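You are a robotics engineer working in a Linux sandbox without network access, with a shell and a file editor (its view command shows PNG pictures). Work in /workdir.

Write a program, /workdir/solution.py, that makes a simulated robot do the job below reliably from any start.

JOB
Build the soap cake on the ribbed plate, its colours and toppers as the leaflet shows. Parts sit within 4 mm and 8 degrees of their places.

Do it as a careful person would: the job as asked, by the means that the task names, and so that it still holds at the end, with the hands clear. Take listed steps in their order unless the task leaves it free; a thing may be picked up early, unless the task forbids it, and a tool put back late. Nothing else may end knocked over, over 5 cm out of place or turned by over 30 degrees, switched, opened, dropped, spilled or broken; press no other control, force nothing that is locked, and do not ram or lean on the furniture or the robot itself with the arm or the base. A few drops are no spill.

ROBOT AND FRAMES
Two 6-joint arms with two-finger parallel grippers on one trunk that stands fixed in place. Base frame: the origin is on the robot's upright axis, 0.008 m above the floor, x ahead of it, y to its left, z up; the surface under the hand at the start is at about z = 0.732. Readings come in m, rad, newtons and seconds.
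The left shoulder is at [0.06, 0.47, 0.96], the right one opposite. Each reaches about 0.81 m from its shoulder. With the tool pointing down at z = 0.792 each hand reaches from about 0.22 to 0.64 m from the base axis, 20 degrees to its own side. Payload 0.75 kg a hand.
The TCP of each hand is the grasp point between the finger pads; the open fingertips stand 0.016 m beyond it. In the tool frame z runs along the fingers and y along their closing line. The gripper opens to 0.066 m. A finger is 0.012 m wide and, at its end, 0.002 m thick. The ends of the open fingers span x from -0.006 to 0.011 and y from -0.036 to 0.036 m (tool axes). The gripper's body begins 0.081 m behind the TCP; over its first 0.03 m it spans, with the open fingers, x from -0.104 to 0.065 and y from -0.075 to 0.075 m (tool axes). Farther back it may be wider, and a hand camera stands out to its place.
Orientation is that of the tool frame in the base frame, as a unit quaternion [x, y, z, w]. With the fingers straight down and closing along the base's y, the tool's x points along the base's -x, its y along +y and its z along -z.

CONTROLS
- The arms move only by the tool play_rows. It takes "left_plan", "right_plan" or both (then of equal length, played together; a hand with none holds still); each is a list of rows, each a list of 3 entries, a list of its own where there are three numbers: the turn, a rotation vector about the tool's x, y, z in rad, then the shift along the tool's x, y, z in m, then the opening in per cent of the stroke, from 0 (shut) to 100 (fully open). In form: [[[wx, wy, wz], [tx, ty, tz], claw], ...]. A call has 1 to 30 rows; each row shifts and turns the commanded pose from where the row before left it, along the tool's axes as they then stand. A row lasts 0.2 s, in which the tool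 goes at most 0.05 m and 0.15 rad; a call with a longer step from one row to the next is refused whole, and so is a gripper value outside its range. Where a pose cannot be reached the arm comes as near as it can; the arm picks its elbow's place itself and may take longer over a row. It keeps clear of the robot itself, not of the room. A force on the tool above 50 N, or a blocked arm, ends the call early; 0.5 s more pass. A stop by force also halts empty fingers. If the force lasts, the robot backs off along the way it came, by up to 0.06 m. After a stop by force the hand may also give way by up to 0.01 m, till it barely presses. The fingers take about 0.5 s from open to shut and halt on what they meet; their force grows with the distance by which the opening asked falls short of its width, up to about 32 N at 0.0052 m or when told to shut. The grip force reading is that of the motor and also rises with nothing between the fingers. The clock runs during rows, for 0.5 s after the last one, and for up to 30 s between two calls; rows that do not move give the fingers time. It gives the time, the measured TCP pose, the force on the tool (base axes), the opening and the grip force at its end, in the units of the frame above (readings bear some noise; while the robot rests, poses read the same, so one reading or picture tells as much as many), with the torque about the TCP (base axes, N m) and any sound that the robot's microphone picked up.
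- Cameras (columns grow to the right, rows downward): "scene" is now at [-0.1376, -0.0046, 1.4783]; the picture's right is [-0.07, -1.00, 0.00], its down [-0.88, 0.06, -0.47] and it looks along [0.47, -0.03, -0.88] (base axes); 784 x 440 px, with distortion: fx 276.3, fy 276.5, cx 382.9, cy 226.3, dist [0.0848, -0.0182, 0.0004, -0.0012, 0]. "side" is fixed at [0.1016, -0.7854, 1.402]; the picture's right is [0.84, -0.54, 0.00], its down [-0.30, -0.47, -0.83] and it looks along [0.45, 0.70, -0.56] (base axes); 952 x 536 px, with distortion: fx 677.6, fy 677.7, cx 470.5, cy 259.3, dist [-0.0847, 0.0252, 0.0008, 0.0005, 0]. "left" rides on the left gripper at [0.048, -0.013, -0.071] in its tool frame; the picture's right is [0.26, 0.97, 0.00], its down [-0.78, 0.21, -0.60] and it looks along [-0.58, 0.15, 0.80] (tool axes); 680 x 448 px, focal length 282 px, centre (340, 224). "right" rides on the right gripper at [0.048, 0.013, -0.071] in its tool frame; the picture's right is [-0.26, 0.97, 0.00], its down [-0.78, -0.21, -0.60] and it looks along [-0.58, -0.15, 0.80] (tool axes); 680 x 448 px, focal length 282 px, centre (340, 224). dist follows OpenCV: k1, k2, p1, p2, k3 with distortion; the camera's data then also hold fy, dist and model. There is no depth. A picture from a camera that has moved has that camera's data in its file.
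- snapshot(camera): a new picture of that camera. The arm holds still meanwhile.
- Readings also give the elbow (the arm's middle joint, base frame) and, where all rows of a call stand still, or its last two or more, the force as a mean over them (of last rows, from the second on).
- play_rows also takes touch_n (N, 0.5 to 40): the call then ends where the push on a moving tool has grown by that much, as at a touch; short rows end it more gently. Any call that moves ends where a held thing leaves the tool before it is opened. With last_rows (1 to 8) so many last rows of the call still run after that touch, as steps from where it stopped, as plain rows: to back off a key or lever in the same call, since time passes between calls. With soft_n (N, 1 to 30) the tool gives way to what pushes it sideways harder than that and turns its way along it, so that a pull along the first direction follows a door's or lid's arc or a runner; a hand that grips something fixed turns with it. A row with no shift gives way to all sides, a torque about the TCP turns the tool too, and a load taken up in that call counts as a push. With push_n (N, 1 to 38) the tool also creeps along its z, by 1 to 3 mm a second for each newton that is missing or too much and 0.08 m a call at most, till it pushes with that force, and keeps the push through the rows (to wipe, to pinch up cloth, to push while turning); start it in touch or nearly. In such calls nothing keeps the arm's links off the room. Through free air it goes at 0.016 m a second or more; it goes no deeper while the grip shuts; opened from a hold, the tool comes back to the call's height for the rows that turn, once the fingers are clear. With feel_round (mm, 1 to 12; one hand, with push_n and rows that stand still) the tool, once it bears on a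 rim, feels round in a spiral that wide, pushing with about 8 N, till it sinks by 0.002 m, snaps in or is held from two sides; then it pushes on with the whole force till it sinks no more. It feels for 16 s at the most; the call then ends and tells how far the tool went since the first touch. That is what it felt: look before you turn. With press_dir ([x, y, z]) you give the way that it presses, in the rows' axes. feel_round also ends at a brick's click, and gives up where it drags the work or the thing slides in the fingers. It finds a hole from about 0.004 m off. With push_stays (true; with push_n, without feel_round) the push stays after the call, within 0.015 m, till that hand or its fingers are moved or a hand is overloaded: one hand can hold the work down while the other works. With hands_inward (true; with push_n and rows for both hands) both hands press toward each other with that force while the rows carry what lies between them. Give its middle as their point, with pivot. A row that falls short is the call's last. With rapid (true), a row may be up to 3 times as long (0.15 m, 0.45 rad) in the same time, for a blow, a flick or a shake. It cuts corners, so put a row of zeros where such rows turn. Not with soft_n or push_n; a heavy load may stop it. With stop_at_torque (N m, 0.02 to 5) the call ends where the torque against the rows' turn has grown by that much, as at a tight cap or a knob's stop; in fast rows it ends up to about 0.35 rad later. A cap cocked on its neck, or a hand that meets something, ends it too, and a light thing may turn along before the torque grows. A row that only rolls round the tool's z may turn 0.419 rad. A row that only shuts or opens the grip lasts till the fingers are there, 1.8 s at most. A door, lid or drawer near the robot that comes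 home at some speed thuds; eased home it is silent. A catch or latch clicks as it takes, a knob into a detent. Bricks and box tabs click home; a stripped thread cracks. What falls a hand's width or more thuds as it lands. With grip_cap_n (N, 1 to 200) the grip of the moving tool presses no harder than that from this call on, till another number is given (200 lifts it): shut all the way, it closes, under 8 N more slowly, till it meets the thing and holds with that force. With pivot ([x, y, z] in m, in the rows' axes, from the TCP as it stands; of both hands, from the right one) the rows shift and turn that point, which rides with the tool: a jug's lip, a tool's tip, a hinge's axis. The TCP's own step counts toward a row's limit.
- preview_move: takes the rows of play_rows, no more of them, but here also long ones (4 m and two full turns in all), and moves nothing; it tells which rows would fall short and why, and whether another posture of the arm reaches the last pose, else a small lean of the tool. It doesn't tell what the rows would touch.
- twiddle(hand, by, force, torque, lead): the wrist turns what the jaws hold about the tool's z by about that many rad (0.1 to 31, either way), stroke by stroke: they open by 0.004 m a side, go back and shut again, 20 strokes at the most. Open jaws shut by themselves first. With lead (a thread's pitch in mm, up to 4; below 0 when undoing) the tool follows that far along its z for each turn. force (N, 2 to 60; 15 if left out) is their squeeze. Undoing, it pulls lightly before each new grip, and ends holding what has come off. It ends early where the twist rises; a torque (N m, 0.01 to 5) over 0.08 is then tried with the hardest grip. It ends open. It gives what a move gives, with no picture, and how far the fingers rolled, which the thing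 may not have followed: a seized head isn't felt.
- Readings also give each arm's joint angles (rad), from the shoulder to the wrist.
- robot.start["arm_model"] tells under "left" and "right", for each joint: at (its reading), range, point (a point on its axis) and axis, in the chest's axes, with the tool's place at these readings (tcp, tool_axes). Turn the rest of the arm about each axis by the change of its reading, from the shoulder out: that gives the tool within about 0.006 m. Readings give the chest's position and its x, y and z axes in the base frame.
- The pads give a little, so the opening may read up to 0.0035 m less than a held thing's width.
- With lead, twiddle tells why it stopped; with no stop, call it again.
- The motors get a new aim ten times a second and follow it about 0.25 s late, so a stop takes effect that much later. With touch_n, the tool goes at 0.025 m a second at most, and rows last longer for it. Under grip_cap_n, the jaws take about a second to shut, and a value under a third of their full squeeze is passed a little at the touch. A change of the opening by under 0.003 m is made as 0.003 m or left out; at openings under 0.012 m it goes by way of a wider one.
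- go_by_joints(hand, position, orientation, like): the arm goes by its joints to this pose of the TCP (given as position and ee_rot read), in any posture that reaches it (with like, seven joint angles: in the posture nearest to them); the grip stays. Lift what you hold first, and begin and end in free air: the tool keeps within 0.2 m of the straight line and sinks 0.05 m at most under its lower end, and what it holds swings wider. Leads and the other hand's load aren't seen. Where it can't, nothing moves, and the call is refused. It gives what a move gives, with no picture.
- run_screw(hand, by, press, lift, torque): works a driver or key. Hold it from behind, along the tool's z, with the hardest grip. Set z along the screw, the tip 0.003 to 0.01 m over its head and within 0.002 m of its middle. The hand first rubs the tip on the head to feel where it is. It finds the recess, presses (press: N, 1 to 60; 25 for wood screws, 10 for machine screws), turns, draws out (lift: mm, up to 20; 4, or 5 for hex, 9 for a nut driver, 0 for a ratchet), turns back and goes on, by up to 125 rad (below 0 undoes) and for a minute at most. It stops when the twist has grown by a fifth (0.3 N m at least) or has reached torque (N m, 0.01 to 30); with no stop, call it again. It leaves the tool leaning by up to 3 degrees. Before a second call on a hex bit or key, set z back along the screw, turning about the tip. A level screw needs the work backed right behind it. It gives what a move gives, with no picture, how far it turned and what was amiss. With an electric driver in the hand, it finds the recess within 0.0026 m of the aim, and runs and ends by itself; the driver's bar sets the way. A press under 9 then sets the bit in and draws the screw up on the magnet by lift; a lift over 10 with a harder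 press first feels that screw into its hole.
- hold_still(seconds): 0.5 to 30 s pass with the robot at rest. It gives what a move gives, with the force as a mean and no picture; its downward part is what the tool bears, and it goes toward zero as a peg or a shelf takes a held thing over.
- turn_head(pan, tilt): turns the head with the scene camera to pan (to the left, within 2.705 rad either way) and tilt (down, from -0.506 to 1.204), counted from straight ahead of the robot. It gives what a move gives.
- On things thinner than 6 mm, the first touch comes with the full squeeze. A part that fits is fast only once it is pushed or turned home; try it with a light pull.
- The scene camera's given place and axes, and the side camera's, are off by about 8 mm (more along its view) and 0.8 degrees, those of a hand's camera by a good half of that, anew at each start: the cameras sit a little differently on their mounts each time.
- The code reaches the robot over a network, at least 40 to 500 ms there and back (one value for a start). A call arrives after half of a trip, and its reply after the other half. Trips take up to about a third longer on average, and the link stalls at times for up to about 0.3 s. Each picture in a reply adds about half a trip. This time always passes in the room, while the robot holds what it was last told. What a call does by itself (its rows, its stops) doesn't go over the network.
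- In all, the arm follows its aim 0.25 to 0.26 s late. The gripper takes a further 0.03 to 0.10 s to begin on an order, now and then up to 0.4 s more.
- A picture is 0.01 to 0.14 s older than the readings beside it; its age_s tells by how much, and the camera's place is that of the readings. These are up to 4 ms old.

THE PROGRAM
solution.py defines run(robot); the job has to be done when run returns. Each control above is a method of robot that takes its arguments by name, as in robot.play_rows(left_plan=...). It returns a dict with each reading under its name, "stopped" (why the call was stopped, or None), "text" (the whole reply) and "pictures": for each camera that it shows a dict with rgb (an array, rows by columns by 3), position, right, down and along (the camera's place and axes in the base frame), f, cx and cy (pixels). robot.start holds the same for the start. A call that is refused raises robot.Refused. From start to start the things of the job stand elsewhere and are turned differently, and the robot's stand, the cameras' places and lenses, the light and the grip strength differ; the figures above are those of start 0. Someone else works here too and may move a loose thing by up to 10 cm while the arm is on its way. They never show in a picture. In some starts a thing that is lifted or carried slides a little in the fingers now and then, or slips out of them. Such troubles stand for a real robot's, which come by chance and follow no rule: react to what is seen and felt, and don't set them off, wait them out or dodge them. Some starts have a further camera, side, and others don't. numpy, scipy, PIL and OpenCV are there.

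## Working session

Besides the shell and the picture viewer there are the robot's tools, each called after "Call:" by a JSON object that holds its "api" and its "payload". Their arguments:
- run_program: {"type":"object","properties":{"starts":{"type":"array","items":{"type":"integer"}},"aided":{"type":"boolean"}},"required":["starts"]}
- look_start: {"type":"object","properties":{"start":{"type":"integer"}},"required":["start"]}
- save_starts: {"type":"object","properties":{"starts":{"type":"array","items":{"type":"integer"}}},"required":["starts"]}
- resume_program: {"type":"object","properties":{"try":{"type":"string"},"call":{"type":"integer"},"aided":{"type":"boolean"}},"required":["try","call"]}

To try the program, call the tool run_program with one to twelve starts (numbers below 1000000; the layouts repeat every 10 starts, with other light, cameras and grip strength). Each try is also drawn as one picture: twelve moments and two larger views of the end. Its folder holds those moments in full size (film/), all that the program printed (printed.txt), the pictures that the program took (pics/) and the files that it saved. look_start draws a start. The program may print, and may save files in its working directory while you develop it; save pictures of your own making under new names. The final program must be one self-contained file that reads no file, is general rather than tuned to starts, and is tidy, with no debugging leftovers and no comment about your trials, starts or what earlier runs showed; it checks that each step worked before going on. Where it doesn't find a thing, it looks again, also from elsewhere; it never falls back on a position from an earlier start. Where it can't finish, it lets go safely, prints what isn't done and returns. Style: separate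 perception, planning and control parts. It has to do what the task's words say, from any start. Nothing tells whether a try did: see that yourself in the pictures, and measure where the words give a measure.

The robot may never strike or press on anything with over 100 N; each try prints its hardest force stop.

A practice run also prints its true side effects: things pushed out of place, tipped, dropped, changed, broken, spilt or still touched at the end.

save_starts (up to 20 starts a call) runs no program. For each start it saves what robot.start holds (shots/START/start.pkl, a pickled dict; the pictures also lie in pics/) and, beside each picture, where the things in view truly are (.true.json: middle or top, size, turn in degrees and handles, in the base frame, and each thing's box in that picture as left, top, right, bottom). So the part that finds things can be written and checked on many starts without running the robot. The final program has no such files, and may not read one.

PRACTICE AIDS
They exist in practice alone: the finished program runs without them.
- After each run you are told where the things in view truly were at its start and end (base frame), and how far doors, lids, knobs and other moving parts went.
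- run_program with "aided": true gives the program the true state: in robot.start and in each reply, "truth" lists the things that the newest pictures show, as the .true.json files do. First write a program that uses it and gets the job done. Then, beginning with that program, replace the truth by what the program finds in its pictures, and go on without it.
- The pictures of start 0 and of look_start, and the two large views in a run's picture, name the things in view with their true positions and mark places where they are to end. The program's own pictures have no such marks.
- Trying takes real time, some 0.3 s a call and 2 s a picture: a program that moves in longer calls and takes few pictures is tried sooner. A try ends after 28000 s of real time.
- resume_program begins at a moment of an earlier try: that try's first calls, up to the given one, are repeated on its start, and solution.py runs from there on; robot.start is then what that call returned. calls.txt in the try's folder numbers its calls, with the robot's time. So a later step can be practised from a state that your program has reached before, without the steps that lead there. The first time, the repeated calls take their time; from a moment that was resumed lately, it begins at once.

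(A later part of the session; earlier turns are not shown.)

```bash
cd /workdir && cat src/75_handling.py src/80_job.py
```

```text
# =============================================================================
# Control: taking parts and putting them in place
# =============================================================================

class Handler:
    """Takes and places parts, and checks each move with the hand's camera."""

    def __init__(self, body):
        self.body, self.world = body, body.world
        self.shunned = []       # postures in which something has gone wrong

    @contextmanager
    def trying(self, stand):
        try:
            yield self.body.arms[stand.side]
        except Trouble:
            self.shunned.append((stand.side, stand.q))
            raise

    def transfer(self, part, place):
        seat = release_pose(place, self.world) if place else None
        return Transfer(self.body.models, self.world, part, seat, self.shunned)

    def hover(self, arm, tool, near):
        self.body.travel(arm, arm.model.solve(tool, near))
        return arm.look()

    def take(self, part, place):
        """Take a part so that it can go on to its place; with no place, just to move it away."""
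        world, views = self.world, []
        for attempt in range(4):
            stand = self.transfer(part, place).take()
            if stand is None:
                raise Blocked(f"no hand can take the {part.shape.name} as it would have to")
            with self.trying(stand) as arm:
                arm.opening, expected = opening_for(stand.grasp.width, taking=True), part.pose
                views.append(self.hover(arm, lookout(stand.tool, arm.opening, world), stand.q))
                part = world.find_again(views, part)
                tool = least_move(part.shape, expected, part.pose) @ stand.tool
                change = untwist(shift(-PAD) @ inv(stand.tool) @ tool @ shift(PAD)) / (1 + attempt)
                if (length(change[:3]) < 8 * DEG and length(change[3:]) < 6 * MM
                        and spare_room(tool[None], arm.opening, world.others(part), world.level) > -3 * MM):
                    self.close_in(arm, part, tool, views[-1])
                    return self.lift(arm, part, stand.grasp.width)
        raise Trouble(f"the {part.shape.name} seems to lie differently at each look")

    def close_in(self, arm, part, tool, view):
        """Bring the open fingers round a part, looking at it again on the way."""
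        views, top = [view], part.corners[:, 2].max()
        above = (top + 5 * MM - carry(tool, PAD)[2]) / unit(Z - tool[:3, 2])[2]
        for distance in (above, 0):
            arm.align(backed(tool, distance), PAD, 2 * MM, tries=3)
            views.append(arm.look())
            before = part.pose
            if not fit(views, [part], self.world.things, rest_doubt(part, self.world.level, 3), 6).good:
                raise Trouble(f"the {part.shape.name} is no longer where it was")
            tool = least_move(part.shape, before, part.pose) @ tool
        if length(arm.align(tool, PAD, 1.0 * MM)) > 4.5 * MM:
            raise Trouble(f"the fingers do not get round the {part.shape.name}")

    def lift(self, arm, part, width):
        arm.grip()
        if abs(arm.width + 2 * MM - width) > 6 * MM:
            raise Trouble(f"the fingers did not close on the {part.shape.name} as planned")
        arm.load, arm.in_hand = part, centred(part.shape, inv(arm.tool) @ part.pose)
        self.world.forget(part)
        self.world.held = [part]
        arm.rise(0.055)
        self.check_load(arm, arm.look())

    def check_load(self, arm, view):
        """Measure how the part sits in the fingers."""
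        if not find_in_hand(view, arm.load, arm.tool, self.world.things):
            raise Trouble(f"the {arm.load.shape.name} is not in the fingers as it was")
        arm.in_hand = inv(arm.tool) @ arm.load.pose

    def deliver(self, place):
        """Bring the held part to its place, or to a spot from which it can be taken better."""
        arm = next(arm for arm in self.body.arms.values() if arm.load)
        stand, final = self.transfer(arm.load, place).put(arm.side, arm.in_hand)
        if stand is None:
            stand, final = self.transfer(arm.load, None).put(arm.side, arm.in_hand)
        if stand is None:
            raise Trouble(f"there is no room to set the {arm.load.shape.name} down")
        with self.trying(stand):
            if final:
                self.insert(arm, stand, place)
            else:
                self.set_down(arm, stand)

    def let_go(self, arm):
        self.world.held = []
        arm.release()
        arm.glide(backed(arm.tool, 0.06))
        return arm.look()

    def set_down(self, arm, stand):
        part, world = arm.load, self.world
        pose = stand.tool @ inv(stand.grasp.pose)

        def over_table(height):
            tool = holding(part.shape, pose, arm.in_hand, stand.tool)
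            lowest = carry(tool @ arm.in_hand, part.shape.corners)[:, 2].min()
            return shift((world.level + height - lowest) * Z) @ tool

        view = self.hover(arm, backed(over_table(0), 0.07), stand.q)
        with suppress(Trouble):
            self.check_load(arm, view)
        world.review(view)
        if spare_room(over_table(2 * MM)[None], opening_for(arm.width, taking=False), world.others(part),
                      world.level - 3 * MM, carry(arm.in_hand, part.shape.corners)) < -MM:
            raise Trouble("the spot is not free")
        arm.align(over_table(0.05), PAD, 3 * MM)
        arm.align(over_table(5 * MM), PAD, 1.5 * MM)
        arm.glide(over_table(-2 * MM), free=False)
        view = self.let_go(arm)
        part.pose, part.seen_from = at_rest(part.shape, part.pose, world.level), np.inf
        world.loose.append(part)
        world.review(view)

    def watch_cake(self, arm, view):
        """Measure the held part and the cake from where the hand is."""
        self.check_load(arm, view)
        if not self.world.track_cake(view):
            raise Trouble("the cake is not where it was")

    def watch_socket(self, arm, view, place):
        self.watch_cake(arm, view)
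        if place.name in HEADS and self.world.judge(view, self.world.below(place)) is False:
            self.world.unsure.add(self.world.below(place))
            raise Trouble(f"{self.world.below(place)} does not seem to sit right")

    def insert(self, arm, stand, place):
        part, world = arm.load, self.world
        lip = socket_depth(place, world)

        def over_seat(height):
            """The tool's pose, and the point of its frame that has to be right."""
            outward = np.interp(height, [0, lip], [1.5 * MM, 0.4 * MM])     # leaves room for the core
            pose = world.seat(place) @ shift([outward * (place.name == "wedge"), 0, height])
            return holding(part.shape, pose, arm.in_hand, stand.tool), arm.in_hand[:3, 3]

        top = max(thing.corners[:, 2].max() for thing in world.cake)
        clear = max(top - world.seat(place)[2, 3], lip) + 12 * MM
        world.level_cake()
        self.watch_socket(arm, self.hover(arm, backed(over_seat(clear)[0], 0.02), stand.q), place)
        arm.align(*over_seat(clear), 1.5 * MM)
        arm.align(*over_seat(lip + 5 * MM), 1.5 * MM)
        for attempt in range(5):
            self.watch_socket(arm, arm.look(), place)
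            arm.align(*over_seat(lip + 3 * MM), 0.8 * MM)
            self.work_in(arm, over_seat, lip, (1.2 + 0.4 * attempt) * MM)
            arm.glide(*over_seat(3 * MM if place.name in HEADS else -MM), free=False)
            self.watch_cake(arm, arm.look())
            if (part.pose - world.seat(place))[2, 3] < 0.6 * lip:
                return self.leave_in(arm, place)
            arm.glide(*over_seat(lip + 6 * MM))
        raise Trouble(f"{place} does not go in")

    def work_in(self, arm, over_seat, lip, radius):
        """Lower the part past the socket's lip in small circles, so that it finds its way in."""
        upper, point = over_seat(lip + 1.5 * MM)
        ends = [arm.model.solve(tool, arm.q, point) for tool in (upper, over_seat(lip - 3 * MM)[0])]
        share = np.linspace(0, 1, 21)
        circles = np.tile(ring(7), (3, 1)) * radius * np.minimum(1, 4 * (1 - share))[:, None]
        nimble = np.array([1, 0, 0.3, 1, 1, 0])
        rates = np.linalg.pinv(arm.model.jacobian(arm.q, point)[3:] * nimble, 0.05) * nimble[:, None]
        arm.follow(np.linspace(*ends, len(share)) + circles @ rates.T, free=False)

    def leave_in(self, arm, place):
        """Let the part go; its place stays unsure till a picture has shown it well filled."""
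        world = self.world
        world.built[place] = replace(arm.load, pose=world.seat(place))
        world.unsure.add(place)
        view = self.let_go(arm)
        if world.track_cake(view):
            world.judge(view, place)

    def make_way(self, part, place):
        """Put aside what blocks a part; failing that, push the part, or draw the plate nearer."""
        world, models = self.world, self.body.models
        blockers = parts_in_the_way(models, world, part, place)
        for thing in blockers:
            with suppress(Blocked):
                return self.take(thing, None)
        if blockers or np.isfinite(self.transfer(part, place).finish).any():
            thing = [*blockers, part][0]
            thing.seen_from = np.inf
            self.shove([thing], list(strokes_on_part(world, thing)))
        else:
            self.shove(world.cake, list(strokes_on_plate(models, world, place)))
        raise Trouble(f"the {part.shape.name} could not be brought to its place as things lay")

    def shove(self, moved, strokes):
        plan = strokes and best_shove(self.body.models, self.world, moved, strokes)
        if plan:
            side, q, start, end = plan
            arm = self.body.arms[side]
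            arm.opening = 0
            self.body.travel(arm, arm.model.solve(backed(start, 0.07), q))
            arm.align(backed(start, 0.015), PAD, 1.5 * MM)
            arm.align(start, PAD, 1.0 * MM, tries=3)
            arm.glide(end, free=False)

    def get_clear(self):
        """After trouble: open empty hands, and take them up from the work."""
        for arm in self.body.arms.values():
            if arm.load:
                arm.play([arm.command])
            if arm.load and arm.width < 4 * MM:
                arm.load, self.world.held = None, []
            if not arm.load and arm.opening == 0 and arm.width > 1.5 * MM:
                arm.release()
            height = carry(arm.tool, PAD)[2] - self.world.level
            if height < 0.13:
                arm.rise(0.14 - height)


# =============================================================================
# The job
# =============================================================================

TRIES_PER_PLACE = 16


class Job:
    """Goes through the leaflet's steps, always starting from what the cameras have shown."""

    def __init__(self, robot):
        self.world = World()
        self.body = Body(robot, self.world)
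        self.scout, self.handler = Scout(self.body), Handler(self.body)
        self.steps = []
        self.errands = []       # where to try to bring the held part, before it is put aside

    def open_places(self):
        """The unfilled places of the first step that is not finished."""
        for step in self.steps:
            places = [place for place in step if place not in self.world.built]
            if places:
                return places
        return []

    def fetch(self, places):
        """Take a part for one of the places, or do what brings that nearer."""
        world, kind = self.world, places[0].kind
        if not world.parts(kind):
            self.scout.search(kind)
        part, place = pair_up(self.body.models, world, world.parts(kind), places)[0]
        try:
            self.errands = [place, place]
            self.handler.take(part, place)
        except Blocked:
            self.errands = []
            part = min(world.parts(kind), key=lambda other: length(other.centre - part.centre))
            if part.seen_from > 0.3:
                self.scout.examine(part)
            else:
                self.handler.make_way(part, place)

    def advance(self):
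        world, places = self.world, self.open_places()
        if world.held:
            place = self.errands.pop() if self.errands else None
            self.handler.deliver(place if place in places and not world.unsure else None)
        elif world.unsure:
            self.scout.inspect()
        else:
            self.fetch(places)

    def recover(self):
        """After trouble, take stock anew; a part that has slipped out may be in its place."""
        self.handler.get_clear()
        self.scout.survey()
        places = self.open_places()
        if places and not self.world.held:
            on_table = [part for part in self.world.parts(places[0].kind) if not self.world.on_cake(part)]
            if len(on_table) < len(places):
                self.world.unsure.update(places)

    def build(self):
        """Fill all places; it is done when a last inspection has found every part in its own."""
        world, tries, troubled, inspected = self.world, Counter(), False, False
        while self.open_places() or world.unsure or not inspected:
            if not (self.open_places() or inspected):
                world.unsure = set(world.built)
            inspected = not self.open_places()
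            tries[len(world.built)] += not world.held or troubled
            if tries[len(world.built)] > TRIES_PER_PLACE:
                raise Trouble("there is no headway after many tries")
            try:
                if troubled:
                    self.recover()
                self.advance()
                troubled = False
            except (Trouble, self.body.robot.Refused) as trouble:
                print(f"Looking again: {trouble}.")
                troubled = True

    def wind_up(self):
        """Leave with empty hands, clear of the work."""
        for _ in range(4):
            with suppress(Trouble, self.body.robot.Refused):
                self.handler.get_clear()
                if self.world.held:
                    self.handler.deliver(None)
                return self.body.park()

    def run(self):
        try:
            for arm in self.body.arms.values():
                arm.get_in_step()
            self.scout.get_bearings()
            self.steps = self.scout.read_leaflet()
            self.build()
            print("The cake is built.")
        except (Trouble, self.body.robot.Refused) as trouble:
            undone = [str(place) for step in self.steps for place in step
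                      if place not in self.world.built or place in self.world.unsure]
            print(f"Stopping: {trouble}. Not done: {', '.join(undone) or 'the whole cake'}.")
        self.wind_up()


def run(robot):
    Job(robot).run()
```

```bash
cd /workdir && cat src/40_survey.py
```

```text
# =============================================================================
# Perception: what lies where
# =============================================================================

PARTS = {"pink": ["wedge", "rose"], "purple": ["wedge"], "yellow": ["wedge"], "green": ["wedge"],
         "brown": ["core"], "red": ["berry"], "white": ["swirl"]}
RACKS = ["rack of 4", "rack of 5"]
KINDS = {"wood": RACKS, **PARTS}
WORK_AREA = np.array([[0.12, -0.9], [1.05, 0.9]])
WORK_MIDDLE = np.array([0.48, 0, 0.735])    # roughly; the true level is measured


def blobs(mask, least=6):
    """Patches of a mask, the largest first, each as its pixels."""
    count, index, stats, _ = cv2.connectedComponentsWithStats(mask.astype(np.uint8))
    for number in sorted(range(1, count), key=lambda n: -stats[n, 4]):
        left, top, width, height, area = stats[number]
        if area >= least:
            patch = index[top:top + height, left:left + width] == number
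            yield np.argwhere(patch)[:, ::-1] + [left, top]


def table_outline(view):
    table = cv2.morphologyEx(view.labels["table"].astype(np.uint8), cv2.MORPH_OPEN, None)
    return cv2.convexHull(next(blobs(table), np.zeros((1, 2))).astype(np.int32))[:, 0]


def covered_table(view):
    """Where something stands before the table, within the table's outline."""
    within = cv2.fillConvexPoly(np.zeros(view.size[::-1], np.uint8), table_outline(view), 1)
    return cv2.erode(within, None, iterations=3) > view.labels["table"]


def move_to_pixel(thing, view, pixel):
    thing.pose = shift(view.on_level(pixel, thing.centre[2]) - thing.centre) @ thing.pose


def stand_on(thing, eye, level):
    """Give a thing of unknown size the size at which it stands on the table; returns the factor."""
    factor = (eye[2] - level) / (eye[2] - thing.pose[2, 3])
    thing.shape = thing.shape.scaled(factor)
    thing.pose = shift((thing.pose[:3, 3] - eye) * (factor - 1)) @ thing.pose
    return factor


def find_leaflet(view, level):
    """The leaflet, from the largest notch in the table's outline."""
    white = cv2.morphologyEx(view.labels["white"].astype(np.uint8), cv2.MORPH_CLOSE, None)
    sheets = cv2.morphologyEx(white * covered_table(view), cv2.MORPH_OPEN, None)
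    for pixels in islice(blobs(sheets, 300), 3):
        def border(axis, pick, keep):
            at = np.unique(pixels[:, axis])[keep]
            return siegelslopes([pick(pixels[pixels[:, axis] == a, 1 - axis]) for a in at], at)

        slope, start = border(0, max, slice(5, -5))
        sides = border(1, min, slice(1, -3)), border(1, max, slice(1, -3))
        ends = [np.linalg.solve([[-slope, 1], [1, -lean]], [start, at]) for lean, at in sides]
        left, right = view.on_level(np.add(ends, [[-0.5, 0.5], [0.5, 0.5]]), level)
        if 0.28 < length(left - right) < 0.65:
            pose = shift((left + right) / 2) @ turn(2, heading(left - right) - np.pi / 2)
            leaflet = Thing(leaflet_shape(length(left - right)), "white", pose)
            if fit([view], [leaflet], [], doubt(0.2, 1, 5, 1), 5).count > 40:
                return leaflet
    return None


def rest_doubt(thing, level, height):
    """How far off the pose of a part at rest may be."""
    lying = thing.shape.name in HEADS and tilt_of(thing.pose) > 20 * DEG
    perched = thing.corners[:, 2].min() > level + 4 * MM
    return doubt(8 if perched else 4 if lying else 0.3, 12, 5, 4 if perched else height)


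def find_in_hand(view, part, tool, others):
    """Fit a held part, which may have slid or swung between the fingers; tells if it is there."""
    axes = np.kron(np.eye(2), tool[:3, :3])
    prior = axes @ np.diag([1.5 * DEG, 3 * DEG, 2 * DEG, 1 * MM, 1 * MM, 1 * MM]) ** 2 @ axes.T
    across, guesses = unit(np.cross(tool[:3, 1], part.pose[:3, 2])), []
    cants = (0, -12, 12, -24, 24) if part.shape.name in HEADS else (0,)
    for drop, angle, cant in product((0, 5, 11), (0, -15, 15, -35, 35), cants):
        swung = twist(np.r_[(angle * tool[:3, 1] + cant * across) * DEG, 0, 0, 0])
        guesses.append((about(carry(tool, PAD), swung) @ shift(-drop * MM * Z),
                        0.9 ** np.count_nonzero([drop, angle, cant])))
    return best_fit([view], [part], others, guesses, prior, 9)


class World:
    """All that is known of the table."""

    def __init__(self):
        self.scale, self.level = 1.0, WORK_MIDDLE[2]
        self.shapes = kit_shapes(self.scale)
        self.plate = Thing(self.shapes["plate"], "white", shift(WORK_MIDDLE))
        self.leaflet = None
        self.table = None       # corners of the part of the table top that the head sees
        self.loose = []         # parts that are not yet in their places, and the racks
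        self.held = []          # the part in a hand, if there is one
        self.built = {}         # the part in each filled place
        self.unsure = set()     # places that need a look to tell whether they are well filled
        self.refuted = []       # parts that a close look has shown not to be there

    def rescale(self, factor):
        self.scale *= factor
        self.shapes = kit_shapes(self.scale)
        self.plate.shape = self.shapes["plate"]

    @property
    def cake(self):
        return [self.plate, *self.built.values()]

    @property
    def things(self):
        return [*self.cake, *self.loose, *self.held] + ([self.leaflet] if self.leaflet else [])

    def table_spots(self, spacing, inset=0.05):
        """A grid of points on the table top."""
        spots = np.array(list(product(*(np.arange(*span, spacing) for span in WORK_AREA.T),
                                      [self.level])))
        edges = ConvexHull(self.table[:, :2]).equations
        return spots[(spots[:, :2] @ edges[:, :2].T + edges[:, 2]).max(1) < -inset]

    def others(self, thing):
        return [other for other in self.things if other is not thing]

    def parts(self, kind):
        return [thing for thing in self.loose if thing.kind == kind]

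    def on_cake(self, part):
        return length((part.centre - self.plate.centre)[:2]) < self.plate.shape.radius

    def forget(self, thing):
        self.loose = [other for other in self.loose if other is not thing]

    def below(self, place):
        """The place of the part that carries a topper."""
        return next(other for other in self.built if other.slot == place.slot and other.name not in HEADS)

    def seat(self, place):
        """The pose of a part that sits in its place."""
        size = self.scale * MM
        if place.name in HEADS:
            carrier = self.built[self.below(place)]
            return carrier.pose @ shift((carrier.shape.height - PEG["height"] * size) * Z)
        floor = self.plate.pose @ shift(PLATE["floor"] * size * Z)
        if place.name == "wedge":
            return floor @ turn(2, place.slot * np.pi / 4) @ shift(WEDGE["hole_at"] * size * X)
        return floor

    def vacate(self, place):
        """Count a place as not filled, and so the topper's place above it."""
        for other in [*self.built, *self.unsure]:
            if other == place or other.slot == place.slot and other.name in HEADS:
                self.built.pop(other, None)
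                self.unsure.discard(other)

    def move_cake(self, plate_pose):
        move = plate_pose @ inv(self.plate.pose)
        for thing in self.cake:
            thing.pose = move @ thing.pose

    def level_cake(self):
        self.move_cake(at_rest(self.plate.shape, self.plate.pose, self.level))

    def fit_cake(self, view, guesses, prior, reach, **limits):
        before, firm = self.plate.pose, [thing for thing in self.cake if thing.shape.name not in HEADS]
        found = best_fit([view], firm, self.things, guesses, prior, reach, **limits)
        for topper in set(self.cake) - set(firm):
            topper.pose = self.plate.pose @ inv(before) @ topper.pose
        return found

    def track_cake(self, view):
        """Measure the cake in a close look; tells whether it is about where it was."""
        guesses = [(np.eye(4), 1)] + [(shift(5 * MM * way), 0.95) for way in ring(6)]
        return self.fit_cake(view, guesses, doubt(0.3, 1.5, 2, 2), 9)

    def find_cake(self, view, height_doubt=3):
        """Look for the plate, with what stands on it, anywhere in a picture."""
        before, evidence = self.plate.pose, plate_evidence(view, self.plate)
        for part in self.built.values():
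            evidence[view.labels[part.colour]] = 1
        evidence[(evidence > 0) & ~covered_table(view) | view.mask([self.leaflet])] = 0
        whole = Shape("cake", [Solid(carry(inv(before), thing.corners)) for thing in self.cake], [])
        probe = Thing(whole, "white", before)
        for reach in (250, 20):
            move_to_pixel(probe, view, slide(view, probe, evidence, reach)[0])
        guesses = [(probe.pose @ turn(2, yaw) @ inv(before), 0.95 + 0.05 * np.cos(yaw))
                   for yaw in np.arange(0, 360 if self.built else 45, 11.25) * DEG]
        found = self.fit_cake(view, guesses, doubt(0.5, 8, 15, height_doubt), 7, enough=0.35, plenty=1)
        if not self.built:
            yaw = heading(self.plate.pose[:, 0])
            self.move_cake(self.plate.pose @ turn(2, wrap(yaw, np.pi / 4) - yaw))
        return found

    def judge(self, view, place):
        """Whether a close look shows a place well filled; None if it shows too little of it."""
        seat = self.seat(place)
        part = Thing(self.shapes[place.name], place.colour, seat, length(seat[:3, 3] - view.eye))
        others = [thing for thing in self.things
                  if thing.kind != place.kind or length(thing.centre - part.centre) > 0.02]
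        result = fit([view], [part], others, doubt(3, 3, 2, 2), 8)
        miss = untwist(inv(seat) @ least_move(part.shape, seat, part.pose) @ seat)
        if result.shown < 22:
            return None
        if not (result.good and length(miss[3:]) < 3.5 * MM
                and length(miss[:3]) < (7 if place.name in HEADS else 4.5) * DEG):
            return False
        part.pose = seat
        fit([view], [part], others, doubt(0.3, 2, 1.5, 0.3), 8)
        self.loose = [thing for thing in self.loose if thing in others]
        self.built[place] = part
        self.unsure.discard(place)
        return True

    def grounds(self, view, pixel, above):
        """Heights of the surfaces on which a thing seen at this pixel could stand."""
        spot = view.on_level(pixel, self.level + above)
        inside = (spot[:2] > WORK_AREA[0]).all() and (spot[:2] < WORK_AREA[1]).all()
        levels = [self.level] if inside and view.shows(spot[None], self.things, -MM)[0] else []
        for thing in self.things:
            if thing is not self.leaflet and thing.shape.name not in HEADS:
                top = thing.corners[:, 2].max()
                spot = view.on_level(pixel, top + above)
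                if (thing.distance(spot - (above + 2 * MM) * Z) < 3 * MM
                        and view.shows(spot[None], self.things, -MM)[0]
                        and all(abs(top - level) > 4 * MM for level in levels)):
                    levels.append(top)
        return levels

    def recognise(self, view, colour, pixels, evidence):
        """The thing that explains a patch of colour best, if any does."""
        middle, guesses = pixels.mean(0), []
        for name in KINDS[colour]:
            shape = self.shapes[name]
            for level in self.grounds(view, middle, shape.height * 0.45):
                spot = view.on_level(middle, level + shape.height * 0.45)
                zoom = view.f / ((spot - view.eye) @ view.pose[:3, 2])
                if not 0.4 < len(pixels) / (shape.radius * shape.height * zoom ** 2) < 15:
                    continue
                reach = np.ptp(pixels, axis=0).max() / 2 + 3
                for face, poses in enumerate(shape.rests(36 if name in RACKS else 18)):
                    things = [Thing(shape, colour, shift([*spot[:2], level]) @ pose) for pose in poses]
                    slid = [(*slide(view, thing, evidence, reach), face, thing) for thing in things]
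                    guesses += sorted(slid, key=lambda guess: -guess[1])[:1 if face else 3]
        enough = max([0.45] + [score - 0.2 for _, score, _, _ in guesses])
        best, best_worth = None, 0
        for pixel, score, face, thing in guesses:
            if score >= enough:
                move_to_pixel(thing, view, pixel)
                result = self.settle(view, thing, 5 * MM * view.f / length(thing.centre - view.eye))
                worth = result.closeness + score + 0.3 * result.hole + 0.5 * thing.seen_from * (face == 0)
                worth -= 0.1 * (thing.corners[:, 2].min() > self.level + 5 * MM)
                if result.good and worth > best_worth:
                    best, best_worth = thing, worth
        return best

    def settle(self, view, thing, reach):
        """Fit a thing that lies at rest, letting it tilt only where the picture asks for that."""
        if thing.shape.name in RACKS and not view.fingers:
            result = fit([view], [thing], self.things, doubt(0.3, 5, 20, 20), reach + 4)
            stand_on(thing, view.eye, self.level)
        else:
            result = fit([view], [thing], self.things, rest_doubt(thing, self.level, 1.2), reach + 2)
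        thing.seen_from = length(thing.centre - view.eye)
        return result

    def presence(self, view, thing):
        """Share of a thing's place in the picture that has its colour; None if it is hidden."""
        corners = thing.shape.solids[0].corners
        mix = np.random.default_rng(0).dirichlet(np.full(len(corners), 2 / len(corners)), 60)
        points = carry(thing.pose, mix @ corners)
        points = points[view.shows(points, self.others(thing), 0)]
        column, row = view.project(points).round().astype(int).T
        counts = {colour: label[row, column].sum() for colour, label in view.labels.items()}
        return counts[thing.colour] / sum(counts.values()) if sum(counts.values()) > 40 else None

    def find_again(self, views, part):
        """A part as the last of some close looks shows it; the others settle how a topper lies."""
        self.forget(part)
        self.review(views[-1])
        found = [thing for thing in self.parts(part.kind) if length(thing.centre - part.centre) < 0.04]
        if not found:
            self.refuted.append(part)
            raise Trouble(f"the {part.shape.name} is not where it was seen")
        part = min(found, key=lambda thing: length(thing.centre - part.centre))
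        if len(views) > 1 and part.shape.name in HEADS:
            ground = np.r_[part.centre[:2], part.corners[:, 2].min()]
            guesses = [(shift(ground) @ pose @ inv(part.pose), 1) for pose in np.vstack(part.shape.rests(18))]
            best_fit(views, [part], self.things, guesses, doubt(3, 12, 5, 2), 10, plenty=1)
            part.pose = at_rest(part.shape, part.pose, ground[2])
        return part

    def review(self, view):
        """Check the known things against a picture, and add those that are new in it."""
        doubtful = []
        for thing in self.loose:
            presence, distance = self.presence(view, thing), length(thing.centre - view.eye)
            if presence is None or distance > (0.35 if view.fingers else 2):
                continue
            if presence < 0.25:
                self.forget(thing)
            elif presence < 0.6 or distance < max(thing.seen_from, 0.22):
                kept = replace(thing)
                result = self.settle(view, thing, 5 * MM * view.f / distance)
                if result.support < 0.75 or result.hole < 0.4 or kept.seen_from > 0.4 > distance:
                    self.forget(thing)
                    doubtful.append(thing if result.good else kept)
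        self.discover(view)
        self.loose += [thing for thing in doubtful
                       if not any(other.colour == thing.colour and other.distance(thing.centre) < 0.01
                                  for other in self.loose)]

    def discover(self, view):
        explained = view.mask(self.things, grow=1) & view.labels["white"]
        for colour in KINDS:
            alike = [thing for thing in self.things if thing.colour == colour]
            explained |= view.mask(alike, grow=1) & view.labels[colour]
        for colour in PARTS if view.fingers else KINDS:
            fresh = view.labels[colour] & ~explained
            fresh = cv2.morphologyEx(fresh.astype(np.uint8), cv2.MORPH_OPEN, None)
            bridged = cv2.dilate(fresh * np.uint8(colour != "white"), None, iterations=6)
            for pixels in blobs(fresh | (bridged & view.labels["white"]), 9):
                for _ in range(3):
                    pixels = pixels[fresh[pixels[:, 1], pixels[:, 0]] > 0]
                    evidence = fresh.astype(np.float32) - view.labels["table"]
                    whole = len(pixels) >= 9 and view.frames(pixels).mean() > 0.99
                    thing = whole and self.recognise(view, colour, pixels, evidence)
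                    if not thing:
                        break
                    explained |= view.mask([thing], grow=2) & view.labels[colour]
                    fresh[explained] = 0
                    self.add(thing, view)

    def add(self, thing, view):
        """Take in a newly seen thing, unless a closer look has shown otherwise."""
        rivals = [other for other in self.things
                  if min(other.distance(thing.centre), thing.distance(other.centre)) < 3 * MM]
        refuted = any(other.kind == thing.kind and length(other.centre - thing.centre) < 0.012
                      for other in self.refuted)
        if thing.seen_from > 0.45 and (view.fingers or refuted):
            return
        if all(other in self.loose and other.shape.name not in RACKS
               and other.seen_from > 0.8 * thing.seen_from for other in rivals):
            self.loose = [other for other in self.loose if other not in rivals] + [thing]
```

```bash
cd /workdir && cat src/50_planning.py
```

```text
# =============================================================================
# Planning: places, grasps and clearances
# =============================================================================

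RELAY_COST = 6.0        # of setting a part down on the way and taking it anew
PLATFORM = Thing(Shape("platform", [box((-0.4, 0.185), (-0.62, 0.62), (0, 0.838))]
                       + [box((-0.02, 0.14), (y - 0.08, y + 0.08), (0, 1.02)) for y in (-0.47, 0.47)],
                       []), "white", np.eye(4))


def socket_depth(place, world):
    """How far a part goes down from where it could first catch on an edge."""
    depths = {"wedge": PLATE["rim"] - PLATE["floor"], "core": WEDGE["height"]}
    return depths.get(place.name, PEG["height"]) * world.scale * MM


@cache
def hand_points():
    """Points on the shut hand, the way each moves as it opens, and the room each should have."""
    def grid(*spans):
        return np.array(list(product(*(np.linspace(*span) for span in spans)))) * MM

    blade, root = finger_solids(0)[:2]
    up = np.r_[np.linspace(0, 0.45, 10), 0.6, 0.8][:, None, None]
    finger = np.vstack([*(blade.corners[:4] * (1 - up) + blade.corners[4:] * up), root.corners,
                        grid((-10, 10, 2), (40, 40, 1), (-40, -40, 1))])
    body = np.vstack([grid((40, 68, 3), (-28, 28, 4), (-90, -60, 2)),         # camera
                      grid((-25, 25, 3), (-75, 75, 7), (-68, -68, 1)),        # rail
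                      grid((-110, -45, 4), (-25, 25, 3), (-76, -76, 1)),      # bracket
                      grid((-110, -110, 1), (-25, 25, 2), (-135, -105, 2)),
                      *(ring(6) * 0.045 + z * Z for z in (-0.14, -0.2))])     # wrist
    points = np.vstack([finger, finger * [1, -1, 1], body])
    opens = np.outer(np.repeat([0.5, -0.5, 0], [len(finger), len(finger), len(body)]), Y)
    return points, opens, np.interp(PAD[2] - points[:, 2], [0.015, 0.075], [0.5 * MM, 6 * MM])


def gaps(points, things, level):
    """Distance of points from the table and from things, as far as that is small."""
    flat = points.reshape(-1, 3)
    gap = np.minimum(flat[:, 2] - level, 0.03)
    for thing in [*things, PLATFORM]:
        corners = thing.corners
        near = np.flatnonzero(flat[:, 2] < corners[:, 2].max() + 0.03)
        near = near[((flat[near] > corners.min(0) - 0.03) & (flat[near] < corners.max(0) + 0.03)).all(1)]
        gap[near] = np.minimum(gap[near], thing.distance(flat[near]))
    return gap.reshape(points.shape[:-1])


def spare_room(tools, openings, things, level, load=()):
    """For each tool pose, the hand's least distance from anything, beyond what it needs."""
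    points, opens, needed = hand_points()
    points = points + opens * np.reshape(openings, (-1, 1, 1))
    turned, places = np.swapaxes(tools[:, :3, :3], 1, 2), tools[:, None, :3, 3]
    room = (gaps(points @ turned + places, things, level) - needed).min(1)
    return np.minimum(room, gaps(load @ turned + places, things, level).min(1)) if len(load) else room


def posture_cost(q):
    """How awkward postures are; infinite for those that the arm cannot take."""
    shoulder, elbow, forearm, wrist, roll = np.moveaxis(q[..., 1:], -1, 0)
    cost = ((0.6 - elbow).clip(0) / 0.2) ** 2 + ((0.55 - wrist).clip(0) / 0.2) ** 2
    cost += 0.15 * forearm ** 2 + 0.05 * roll ** 2 + ((wrist - 1.7).clip(0) / 0.3) ** 2
    folded = (wrist > 1.55) & (np.abs(roll) > 2.2)
    cost += ((shoulder - 1.13).clip(0) / 0.04) ** 2
    margin = np.array([0.06, 0, 0.06, 0.06, 0.04, 0.06])
    within = ((q > JOINT_MIN + margin) & (q < JOINT_MAX - margin)).all(-1)
    return np.where(within & ~folded, cost, np.inf)


@dataclass(eq=False)
class Grasp:
    pose: np.ndarray        # of the tool, in the part's frame
    width: float
    family: tuple           # grasps of one family differ only by their lean
    lean: int               # degrees from the part's axis; positive puts the camera low
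    cost: float


def make_grasp(family, tip, bearing, width, lean, cost, skew=0, beyond=0):
    pose = about(tip, turn(2, bearing) @ turn(0, skew * DEG)) @ tool_pose(tip, 0, lean * DEG)
    return Grasp(pose @ shift(beyond * Z), width, (family, bearing, skew), lean, cost)


def topper_grasps(shape, size):
    """Across the widest part of the head; at the end of the arm's reach, just short of that."""
    radius, height = max(HEADS[shape.name])
    tip, radius = (19 if shape.name == "berry" else height) * size * Z, radius * size
    for lean in (*range(-100, 101, 10), 45):
        yield make_grasp("full", tip, 0, 2 * radius, lean, 0, beyond=3 * MM)
    for lean, short in product((45, 48, 51, 54, 56), (0.1, 0.25, 0.4, 0.55, 0.7)):
        yield make_grasp("short", tip, 0, 2 * radius * (1 - short ** 2 / 3), lean, 5 + 40 * short,
                         beyond=-short * radius)


def core_grasps(shape, size):
    for lean in range(-170, 181, 10):
        tip = shape.centre + (shape.height / 2 - 9 * MM) * np.cos(lean * DEG) * Z
        yield make_grasp("full", tip, 0, 2 * CORE["radius"] * size, lean, lean_cost(lean))


def wedge_grasps(shape, size):
    """Between two points of the wedge's plan: end to end is best, the others give a longer reach."""
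    inner, outer = (np.array([WEDGE["inner"], WEDGE["outer"]]) - WEDGE["hole_at"])[:, None] * size * X
    chords = [("full", inner, outer, 0)]
    for face in shape.undersides[2:4]:
        far = shape.corners[np.argmin(shape.corners @ face)] * [1, 1, 0]
        chords += [("side", far, far + face * np.ptp(shape.corners @ face), 1.5),
                   ("edge", inner + far[1] * 0.2 * Y, 0.75 * far + 0.25 * outer, 8)]
    nose = inner + np.array([15, 15.4, 0]) * size
    chords.append(("nose", nose, nose * [1, -1, 1], 12))
    for (name, one, other, cost), way, lean in product(chords, (1, -1), range(-170, 181, 10)):
        bearing, width = heading(other - one) + way * np.pi / 2, length(other - one)
        heights = {name: shape.height / 2 + 7 * size * np.cos(lean * DEG)}
        if abs(lean) <= 50:
            heights[f"high {name}"] = shape.height - 9 * MM
        skews = (0, 6, -6) if name == "full" and abs(lean) <= 50 else (0,)
        for (family, height), skew in product(heights.items(), skews):
            yield make_grasp(family, (one + other) / 2 + height * Z, bearing, width, lean,
                             cost + lean_cost(lean) + abs(skew) / 6 + (family != name), skew)


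def lean_cost(lean):
    return (np.sin((lean - 10) * DEG) / 0.6) ** 2


def grasps_of(shape, scale):
    maker = {"wedge": wedge_grasps, "core": core_grasps}.get(shape.name, topper_grasps)
    return list(maker(shape, scale * MM))


def nearest_grasp(grasps, shape, in_hand):
    """Which of the grasps is most like the way a part sits in the hand."""
    axes = slice(0, 3) if shape.period else slice(2, 3)
    return int(np.argmin([np.linalg.norm(grasp.pose[axes, :3] - in_hand[:3, axes].T)
                          + 10 * length(inv(grasp.pose)[:3, 3] - in_hand[:3, 3]) for grasp in grasps]))


def holding(shape, pose, in_hand, like):
    """The tool pose, as much like another as it can be, that holds a shape in a pose."""
    return least_move(shape, like @ in_hand, pose) @ like


def opening_for(width, taking):
    return np.minimum(width + (18 if taking else 8) * MM, STROKE)


# =============================================================================
# Planning: which hand takes a part how, and where it sets it down
# =============================================================================

@dataclass
class Stand:
    """A hand at a part, to take it or to set it down."""
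    side: str
    grasp: Grasp
    tool: np.ndarray
    q: np.ndarray
    cost: float


class Stands:
    """All the ways in which either hand can hold a part that is in one of some poses."""

    def __init__(self, models, shape, grasps, poses, taking):
        spins = turn(2, np.arange(0, 1 if shape.period else 360, 15) * DEG)
        holds = spins[:, None] @ np.array([grasp.pose for grasp in grasps])
        slopes = np.einsum("pi,sgij->psgj", poses[:, 2, :3], holds[..., :3, 1:3])
        level = np.abs(slopes[..., 0]) < (0.4 if shape.period else 0.14)
        pose, spin, grasp = np.nonzero(level & (slopes[..., 1] < -0.55))
        tools = poses[pose] @ holds[spin, grasp]
        q = np.array([model.postures(tools) for model in models])
        cost = posture_cost(q) + np.array([each.cost for each in grasps])[grasp] / 2
        cost += (0.8 + tools[:, 2, 2]).clip(0) * 8
        self.arm, kept = np.nonzero(np.isfinite(cost))
        self.pose, self.grasp, self.tool = pose[kept], grasp[kept], tools[kept]
        self.q, self.cost = q[self.arm, kept], cost[self.arm, kept]
        self.hold = self.arm * len(grasps) + self.grasp
        self.opening = opening_for(np.array([each.width for each in grasps]), taking)[self.grasp]
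        self.unchecked = np.ones(len(kept), bool)

    def check(self, chosen, things, level):
        """Add the cost of tight room to the chosen ones; tells whether that changed anything."""
        chosen = np.flatnonzero(chosen & self.unchecked)
        room = spare_room(self.tool[chosen], self.opening[chosen], things, level)
        tight = (1 - room / (5 * MM)).clip(0)
        self.cost[chosen] += np.where(room < -2 * MM, np.inf, 2 * tight ** 2 + 8 * (room < 0))
        self.unchecked[chosen] = False
        return len(chosen) > 0


def least(count, index, values):
    result = np.full(count, np.inf)
    np.minimum.at(result, index, values)
    return result


class Transfer:
    """The cheapest chain of grasps that brings a part to its seat, by way of the table if need be.

    With no seat, the part is only to be put aside on a roomy spot.
    """

    def __init__(self, models, world, thing, seat, shunned):
        self.models, self.world, self.thing, self.shunned = models, world, thing, shunned
        self.others, self.aside = world.others(thing), seat is None
        self.grasps = grasps_of(thing.shape, world.scale)
        self.holds = len(models) * len(self.grasps)
        self.leans = np.array([grasp.lean for grasp in self.grasps])
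        self.goal = self.stands(np.zeros((0, 4, 4)) if self.aside else seat[None], taking=False)
        self.goal.check(True, self.others, world.level)
        if thing.shape.name in HEADS:       # the camera has to look in under the head at the peg
            self.goal.cost += (30 - self.leans[self.goal.grasp]).clip(0, 45) * 0.2
        self.finish = least(self.holds, self.goal.hold, self.goal.cost)

    def stands(self, poses, taking):
        stands = Stands(self.models, self.thing.shape, self.grasps, poses, taking)
        for side, q in self.shunned:
            same_arm = stands.arm == [model.side for model in self.models].index(side)
            stands.cost += 3 * same_arm * (np.abs(stands.q - q).max(1, initial=0) < 0.15)
        return stands

    @cached_property
    def relay_poses(self):
        """Ways to lie on free spots of the table, and what speaks against each."""
        world, shape = self.world, self.thing.shape
        spots = world.table_spots(0.02)
        reach = np.array([length((spots - model.shoulder)[:, :2]) for model in self.models])
        room = np.min([other.distance(spots + 8 * MM * Z) for other in [*self.others, PLATFORM]], 0)
        cost = ((shape.radius + (0.1 if self.aside else 0.04) - room).clip(0) / 0.025) ** 2
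        cost += 2 * length(spots - self.thing.centre) + 2 * length(spots - world.plate.centre)
        cost[(room < 0.9 * shape.radius + 0.006) | (reach.min(0) > 0.66)] = np.inf
        rank = cost + 8 * (reach.max(0) - 0.6).clip(0, 0.15)
        rests = np.concatenate(shape.rests(16))
        poses, costs = [np.zeros((0, 4, 4))], [[]]
        while len(poses) <= 14 and np.isfinite(rank.min()):
            best = rank.argmin()
            poses.append(shift(spots[best]) @ rests)
            costs.append(cost[best] + (tilt_of(rests) > 0.1))
            rank[length(spots - spots[best]) < 0.07] = np.inf
        return np.concatenate(poses), np.concatenate(costs)

    @cached_property
    def relay(self):
        return self.stands(self.relay_poses[0], taking=True)

    @cached_property
    def tipping(self):
        """Cost of holding a part one way and setting it down as if held in another."""
        families = [grasp.family for grasp in self.grasps]
        family = np.array([families.index(each) for each in families])
        tip = np.abs(wrap(self.leans - self.leans[:, None], 360))
        allowed = (family == family[:, None]) & (tip <= (0 if self.thing.shape.name in HEADS else 20))
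        same_arm = np.kron(np.eye(len(self.models)), allowed) > 0
        return np.where(same_arm, np.tile(tip * 0.25, (len(self.models),) * 2), np.inf)

    def chain(self, first):
        """The best hold to begin with, given what each costs; its total; the first relay stand."""
        direct = first + self.finish
        if direct.min() <= first.min() + RELAY_COST + 2:
            return direct.argmin(), direct.min(), None
        relay, spot_costs = self.relay, self.relay_poses[1]
        for _ in range(60):
            holding, layers = self.finish, []
            for _ in range(3):
                lying = least(len(spot_costs), relay.pose, relay.cost + holding[relay.hold])
                if self.aside:
                    lying[:] = 0
                putting = relay.cost + (lying + spot_costs)[relay.pose] + RELAY_COST
                layers.append((holding, putting))
                holding = np.minimum(holding, (least(self.holds, relay.hold, putting)
                                               + self.tipping).min(1))
            total, start = (first + holding).min(), (first + holding).argmin()
            hold, stops = start, []
            for fewer, putting in reversed(layers):
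                if holding[hold] < fewer[hold]:
                    stops.append((putting + self.tipping[hold, relay.hold]).argmin())
                    there = relay.pose == relay.pose[stops[-1]]
                    hold = relay.hold[there][(relay.cost + fewer[relay.hold])[there].argmin()]
                holding = fewer
            if not relay.check(np.isin(relay.pose, relay.pose[stops]), self.others, self.world.level):
                return start, total, stops[0] if stops else None
        return 0, np.inf, None

    def stand(self, stands, index, hold, cost):
        return Stand(self.models[stands.arm[index]].side, self.grasps[hold % len(self.grasps)],
                     stands.tool[index], stands.q[index], cost)

    def ways_to_take(self, thing):
        start = self.stands(thing.pose[None], taking=True)
        start.check(True, self.world.others(thing), self.world.level)
        return start, least(self.holds, start.hold, start.cost)

    def take(self):
        """How to take the part from where it lies; None if no chain leads on from there."""
        start, costs = self.ways_to_take(self.thing)
        hold, total, _ = self.chain(costs)
        if np.isinf(total):
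            return None
        return self.stand(start, np.where(start.hold == hold, start.cost, np.inf).argmin(), hold, total)

    def put(self, side, in_hand):
        """Where to take the held part next, and whether that is its seat."""
        first = np.full(self.holds, np.inf)
        arm = [model.side for model in self.models].index(side)
        first[arm * len(self.grasps) + nearest_grasp(self.grasps, self.thing.shape, in_hand)] = 0
        hold, total, stop = self.chain(first)
        if np.isinf(total):
            return None, False
        if stop is not None:
            return self.stand(self.relay, stop, hold, total), False
        index = np.where(self.goal.hold == hold, self.goal.cost, np.inf).argmin()
        return self.stand(self.goal, index, hold, total), True


def release_pose(place, world):
    """Where a part is let go: toppers drop the last bit, so the fingers stay off the cake."""
    return world.seat(place) @ shift((3 * MM if place.name in HEADS else 0) * Z)


def pair_up(models, world, parts, places):
    """Parts with places, in the pairing that needs the fewest relays, the hardest place first."""
    parts = list(filter(world.on_cake, parts)) or parts
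    transfers = [Transfer(models, world, parts[0], release_pose(place, world), []) for place in places]
    takes = [transfers[0].ways_to_take(part)[1] for part in parts]
    costs = np.array([[min((take + transfer.finish).min(), 3 * RELAY_COST)
                       for transfer in transfers] for take in takes])
    pairs = sorted(zip(*linear_sum_assignment(costs)), key=lambda pair: -transfers[pair[1]].finish.min())
    return [(parts[i], places[j]) for i, j in pairs]


# =============================================================================
# Planning: making room
# =============================================================================

SHOVE = 0.022           # how far one stroke of the fingertips moves a thing


def parts_in_the_way(models, world, part, place):
    """The loose parts without which a part could be brought to its place."""
    bare = copy(world)
    bare.loose = [thing for thing in world.loose if thing is part or thing.shape.name in RACKS]
    transfer = Transfer(models, bare, part, release_pose(place, world), [])
    take = transfer.take()
    if take is None:
        return []
    tools = np.array([take.tool, transfer.goal.tool[transfer.goal.cost.argmin()]])
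    openings = [opening_for(take.grasp.width, taking) for taking in (True, False)]
    return [thing for thing in world.loose
            if thing not in bare.loose and spare_room(tools, openings, [thing], 0).min() < 0]


def strokes_on_part(world, part):
    """Start, end and cost of fingertip strokes that push a part to where it has more room."""
    others, (low, high) = [*world.others(part), PLATFORM], np.percentile(part.corners[:, 2], [0, 100])
    for way in ring(16):
        swept = part.corners + np.outer([0.4, 0.8, 1.2], SHOVE * way)[:, None] + 2 * MM * Z
        if gaps(swept, others, world.level).min() > -2 * MM:
            goal = part.centre + SHOVE * way
            cost = 100 * length(goal - 0.4 * X) - 300 * min(0.07, *(other.distance(goal) for other in others))
            back = (part.centre + way * ((part.corners - part.centre) @ way).min()) * [1, 1, 0]
            for height, run_up in product(((low + high) / 2, high - 5 * MM), (0, 0.008, 0.016, 0.026)):
                yield back + height * Z - run_up * way, back + height * Z + SHOVE * way, cost + 40 * height


def strokes_on_plate(models, world, place):
    """The same for strokes that draw the plate by its rim, so that a place comes nearer."""
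    for slot in set(range(8)) - {filled.slot for filled in world.built}:
        way = world.plate.pose[:3, :3] @ ring(8)[slot]
        rim = world.plate.pose[:3, 3] + (PLATE["rim_in"] * way + (PLATE["floor"] + 2) * Z) * world.scale * MM
        reach = min(length(world.seat(place)[:3, 3] + SHOVE * way - model.shoulder) for model in models)
        yield rim - 0.012 * way, rim + (SHOVE - 0.005) * way, 300 * reach


def best_shove(models, world, moved, strokes):
    """The arm, its posture and the tool's first and last pose for the best of some strokes."""
    best, best_cost = None, np.inf
    ends, costs = np.swapaxes([stroke[:2] for stroke in strokes], 0, 1), [stroke[2] for stroke in strokes]
    staying = [thing for thing in world.things if thing not in moved]
    for model, aside, lean, roll in product(models, (0, -40, 40), (0, 20, 40, 50), (0, -90, 90)):
        bearing = heading(moved[0].centre - model.shoulder) + aside * DEG
        tools = tool_pose(ends, bearing, lean * DEG, roll * DEG)
        q = model.postures(tools)
        room = np.minimum(spare_room(tools[0], 0, world.things, world.level),
                          spare_room(tools[1], 0, staying, world.level))
        cost = costs + posture_cost(q).max(0) + np.where(room < -MM, np.inf, (1 - room / 0.003).clip(0))
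        if cost.min() < best_cost:
            best, best_cost = (model.side, q[0, cost.argmin()], *tools[:, cost.argmin()]), cost.min()
    return best


# =============================================================================
# Planning: viewpoints and routes
# =============================================================================

def backed(tool, distance):
    """A tool pose drawn back and up, so that its camera still sees where it was."""
    return shift(distance * unit(Z - tool[:3, 2])) @ tool


def lookout(tool, opening, world):
    """A tool pose drawn back for a full view of a part, and raised as far as the room asks."""
    up, back = np.array([[5, 20, 40, 70], [70, 60, 40, 20]])[..., None] * MM * Z
    tools = shift(up) @ tool @ shift(-back)
    return tools[spare_room(tools, opening, world.things, world.level).clip(max=0.015).argmax()]


def viewpoints(model, world, targets, distances, rng, leans=(0, 45)):
    """Safe postures, chosen by chance, from which the hand's camera looks at one of the targets."""
    count = 1500
    tools = tool_pose(PAD, rng.uniform(-np.pi, np.pi, count), rng.uniform(*leans, count) * DEG,
                      rng.normal(0, 1.2, count))
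    rays = unit(np.outer(rng.uniform(-0.35, -0.2, count), X) + 0.15 * model.outward * Y + Z)
    aims = tools @ shift(model.mount[:3, 3] + rays * rng.uniform(*distances, (count, 1)))
    tools = shift(rng.choice(targets, count) - aims[:, :3, 3]) @ tools
    q = model.postures(tools)
    easy = np.flatnonzero(posture_cost(q) < 1)[:300]
    return q[easy[spare_room(tools[easy], STROKE, world.things, world.level + 0.075) > 0.02]]


def varied_viewpoints(model, world, count, rng):
    """Postures that look at the plate and differ as much as they can, in a short tour."""
    q = viewpoints(model, world, [world.plate.centre], (0.21, 0.36), rng)
    chosen = [q[0]] if len(q) else []
    while 0 < len(chosen) < count:
        apart = length((q[:, None] - chosen) * [4, 3, 3, 1.5, 2, 1]).min(1)
        chosen.append(q[apart.argmax()])
    return sorted(chosen, key=lambda posture: posture[5] + posture[3])


def best_viewpoint(models, world, points, weights, within, rng, leans=(0, 45)):
    """The arm and posture that see the most of some points from nearer than `within`."""
    best, best_worth = None, 0
    for model in models:
        for q in viewpoints(model, world, points, (0.6 * within, 0.9 * within), rng, leans)[:40]:
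            camera = Camera(model.camera(q), fingers=Thing(OPEN_FINGERS, "white", model.tool(q)))
            near = length(points - camera.eye) < within
            seen = camera.shows(points[near], world.things, -MM)
            worth = weights[near][seen].sum() * (1 - 0.1 * posture_cost(q))
            if worth > best_worth:
                best, best_worth = (model.side, q), worth
    return best


def route(model, start, goal, opening, things, level, load=()):
    """Postures from one to another, arching up and drawing in as far as is needed to stay clear."""
    share = np.linspace(0, 1, 25)[:, None]
    bump, tries = np.sin(np.pi * share) ** 0.7, []
    for lift, draw in ((0, 0), (0.05, 0), (0.12, 0), (0.22, 0), (0.15, 0.2), (0.25, 0.45), (0.4, 0.6)):
        path = start + (goal - start) * share + bump * [0, -lift - draw, 1.3 * draw, 0, 0, 0]
        tools = np.array([model.tool(q) for q in path])
        room = spare_room(tools, opening, things, level + 0.04, load)
        short = np.minimum(0.015, np.linspace(room[0], room[-1], len(room))) - room
        stride = np.clip(0.14 // (np.abs(np.diff(path, axis=0)).sum(1).mean() + 1e-6), 1, 4)
        tries.append((short.max(), path[int(stride)::int(stride)]))
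        if short.max() < 2 * MM:
            break
    return min(tries, key=lambda pair: pair[0])[1]
```

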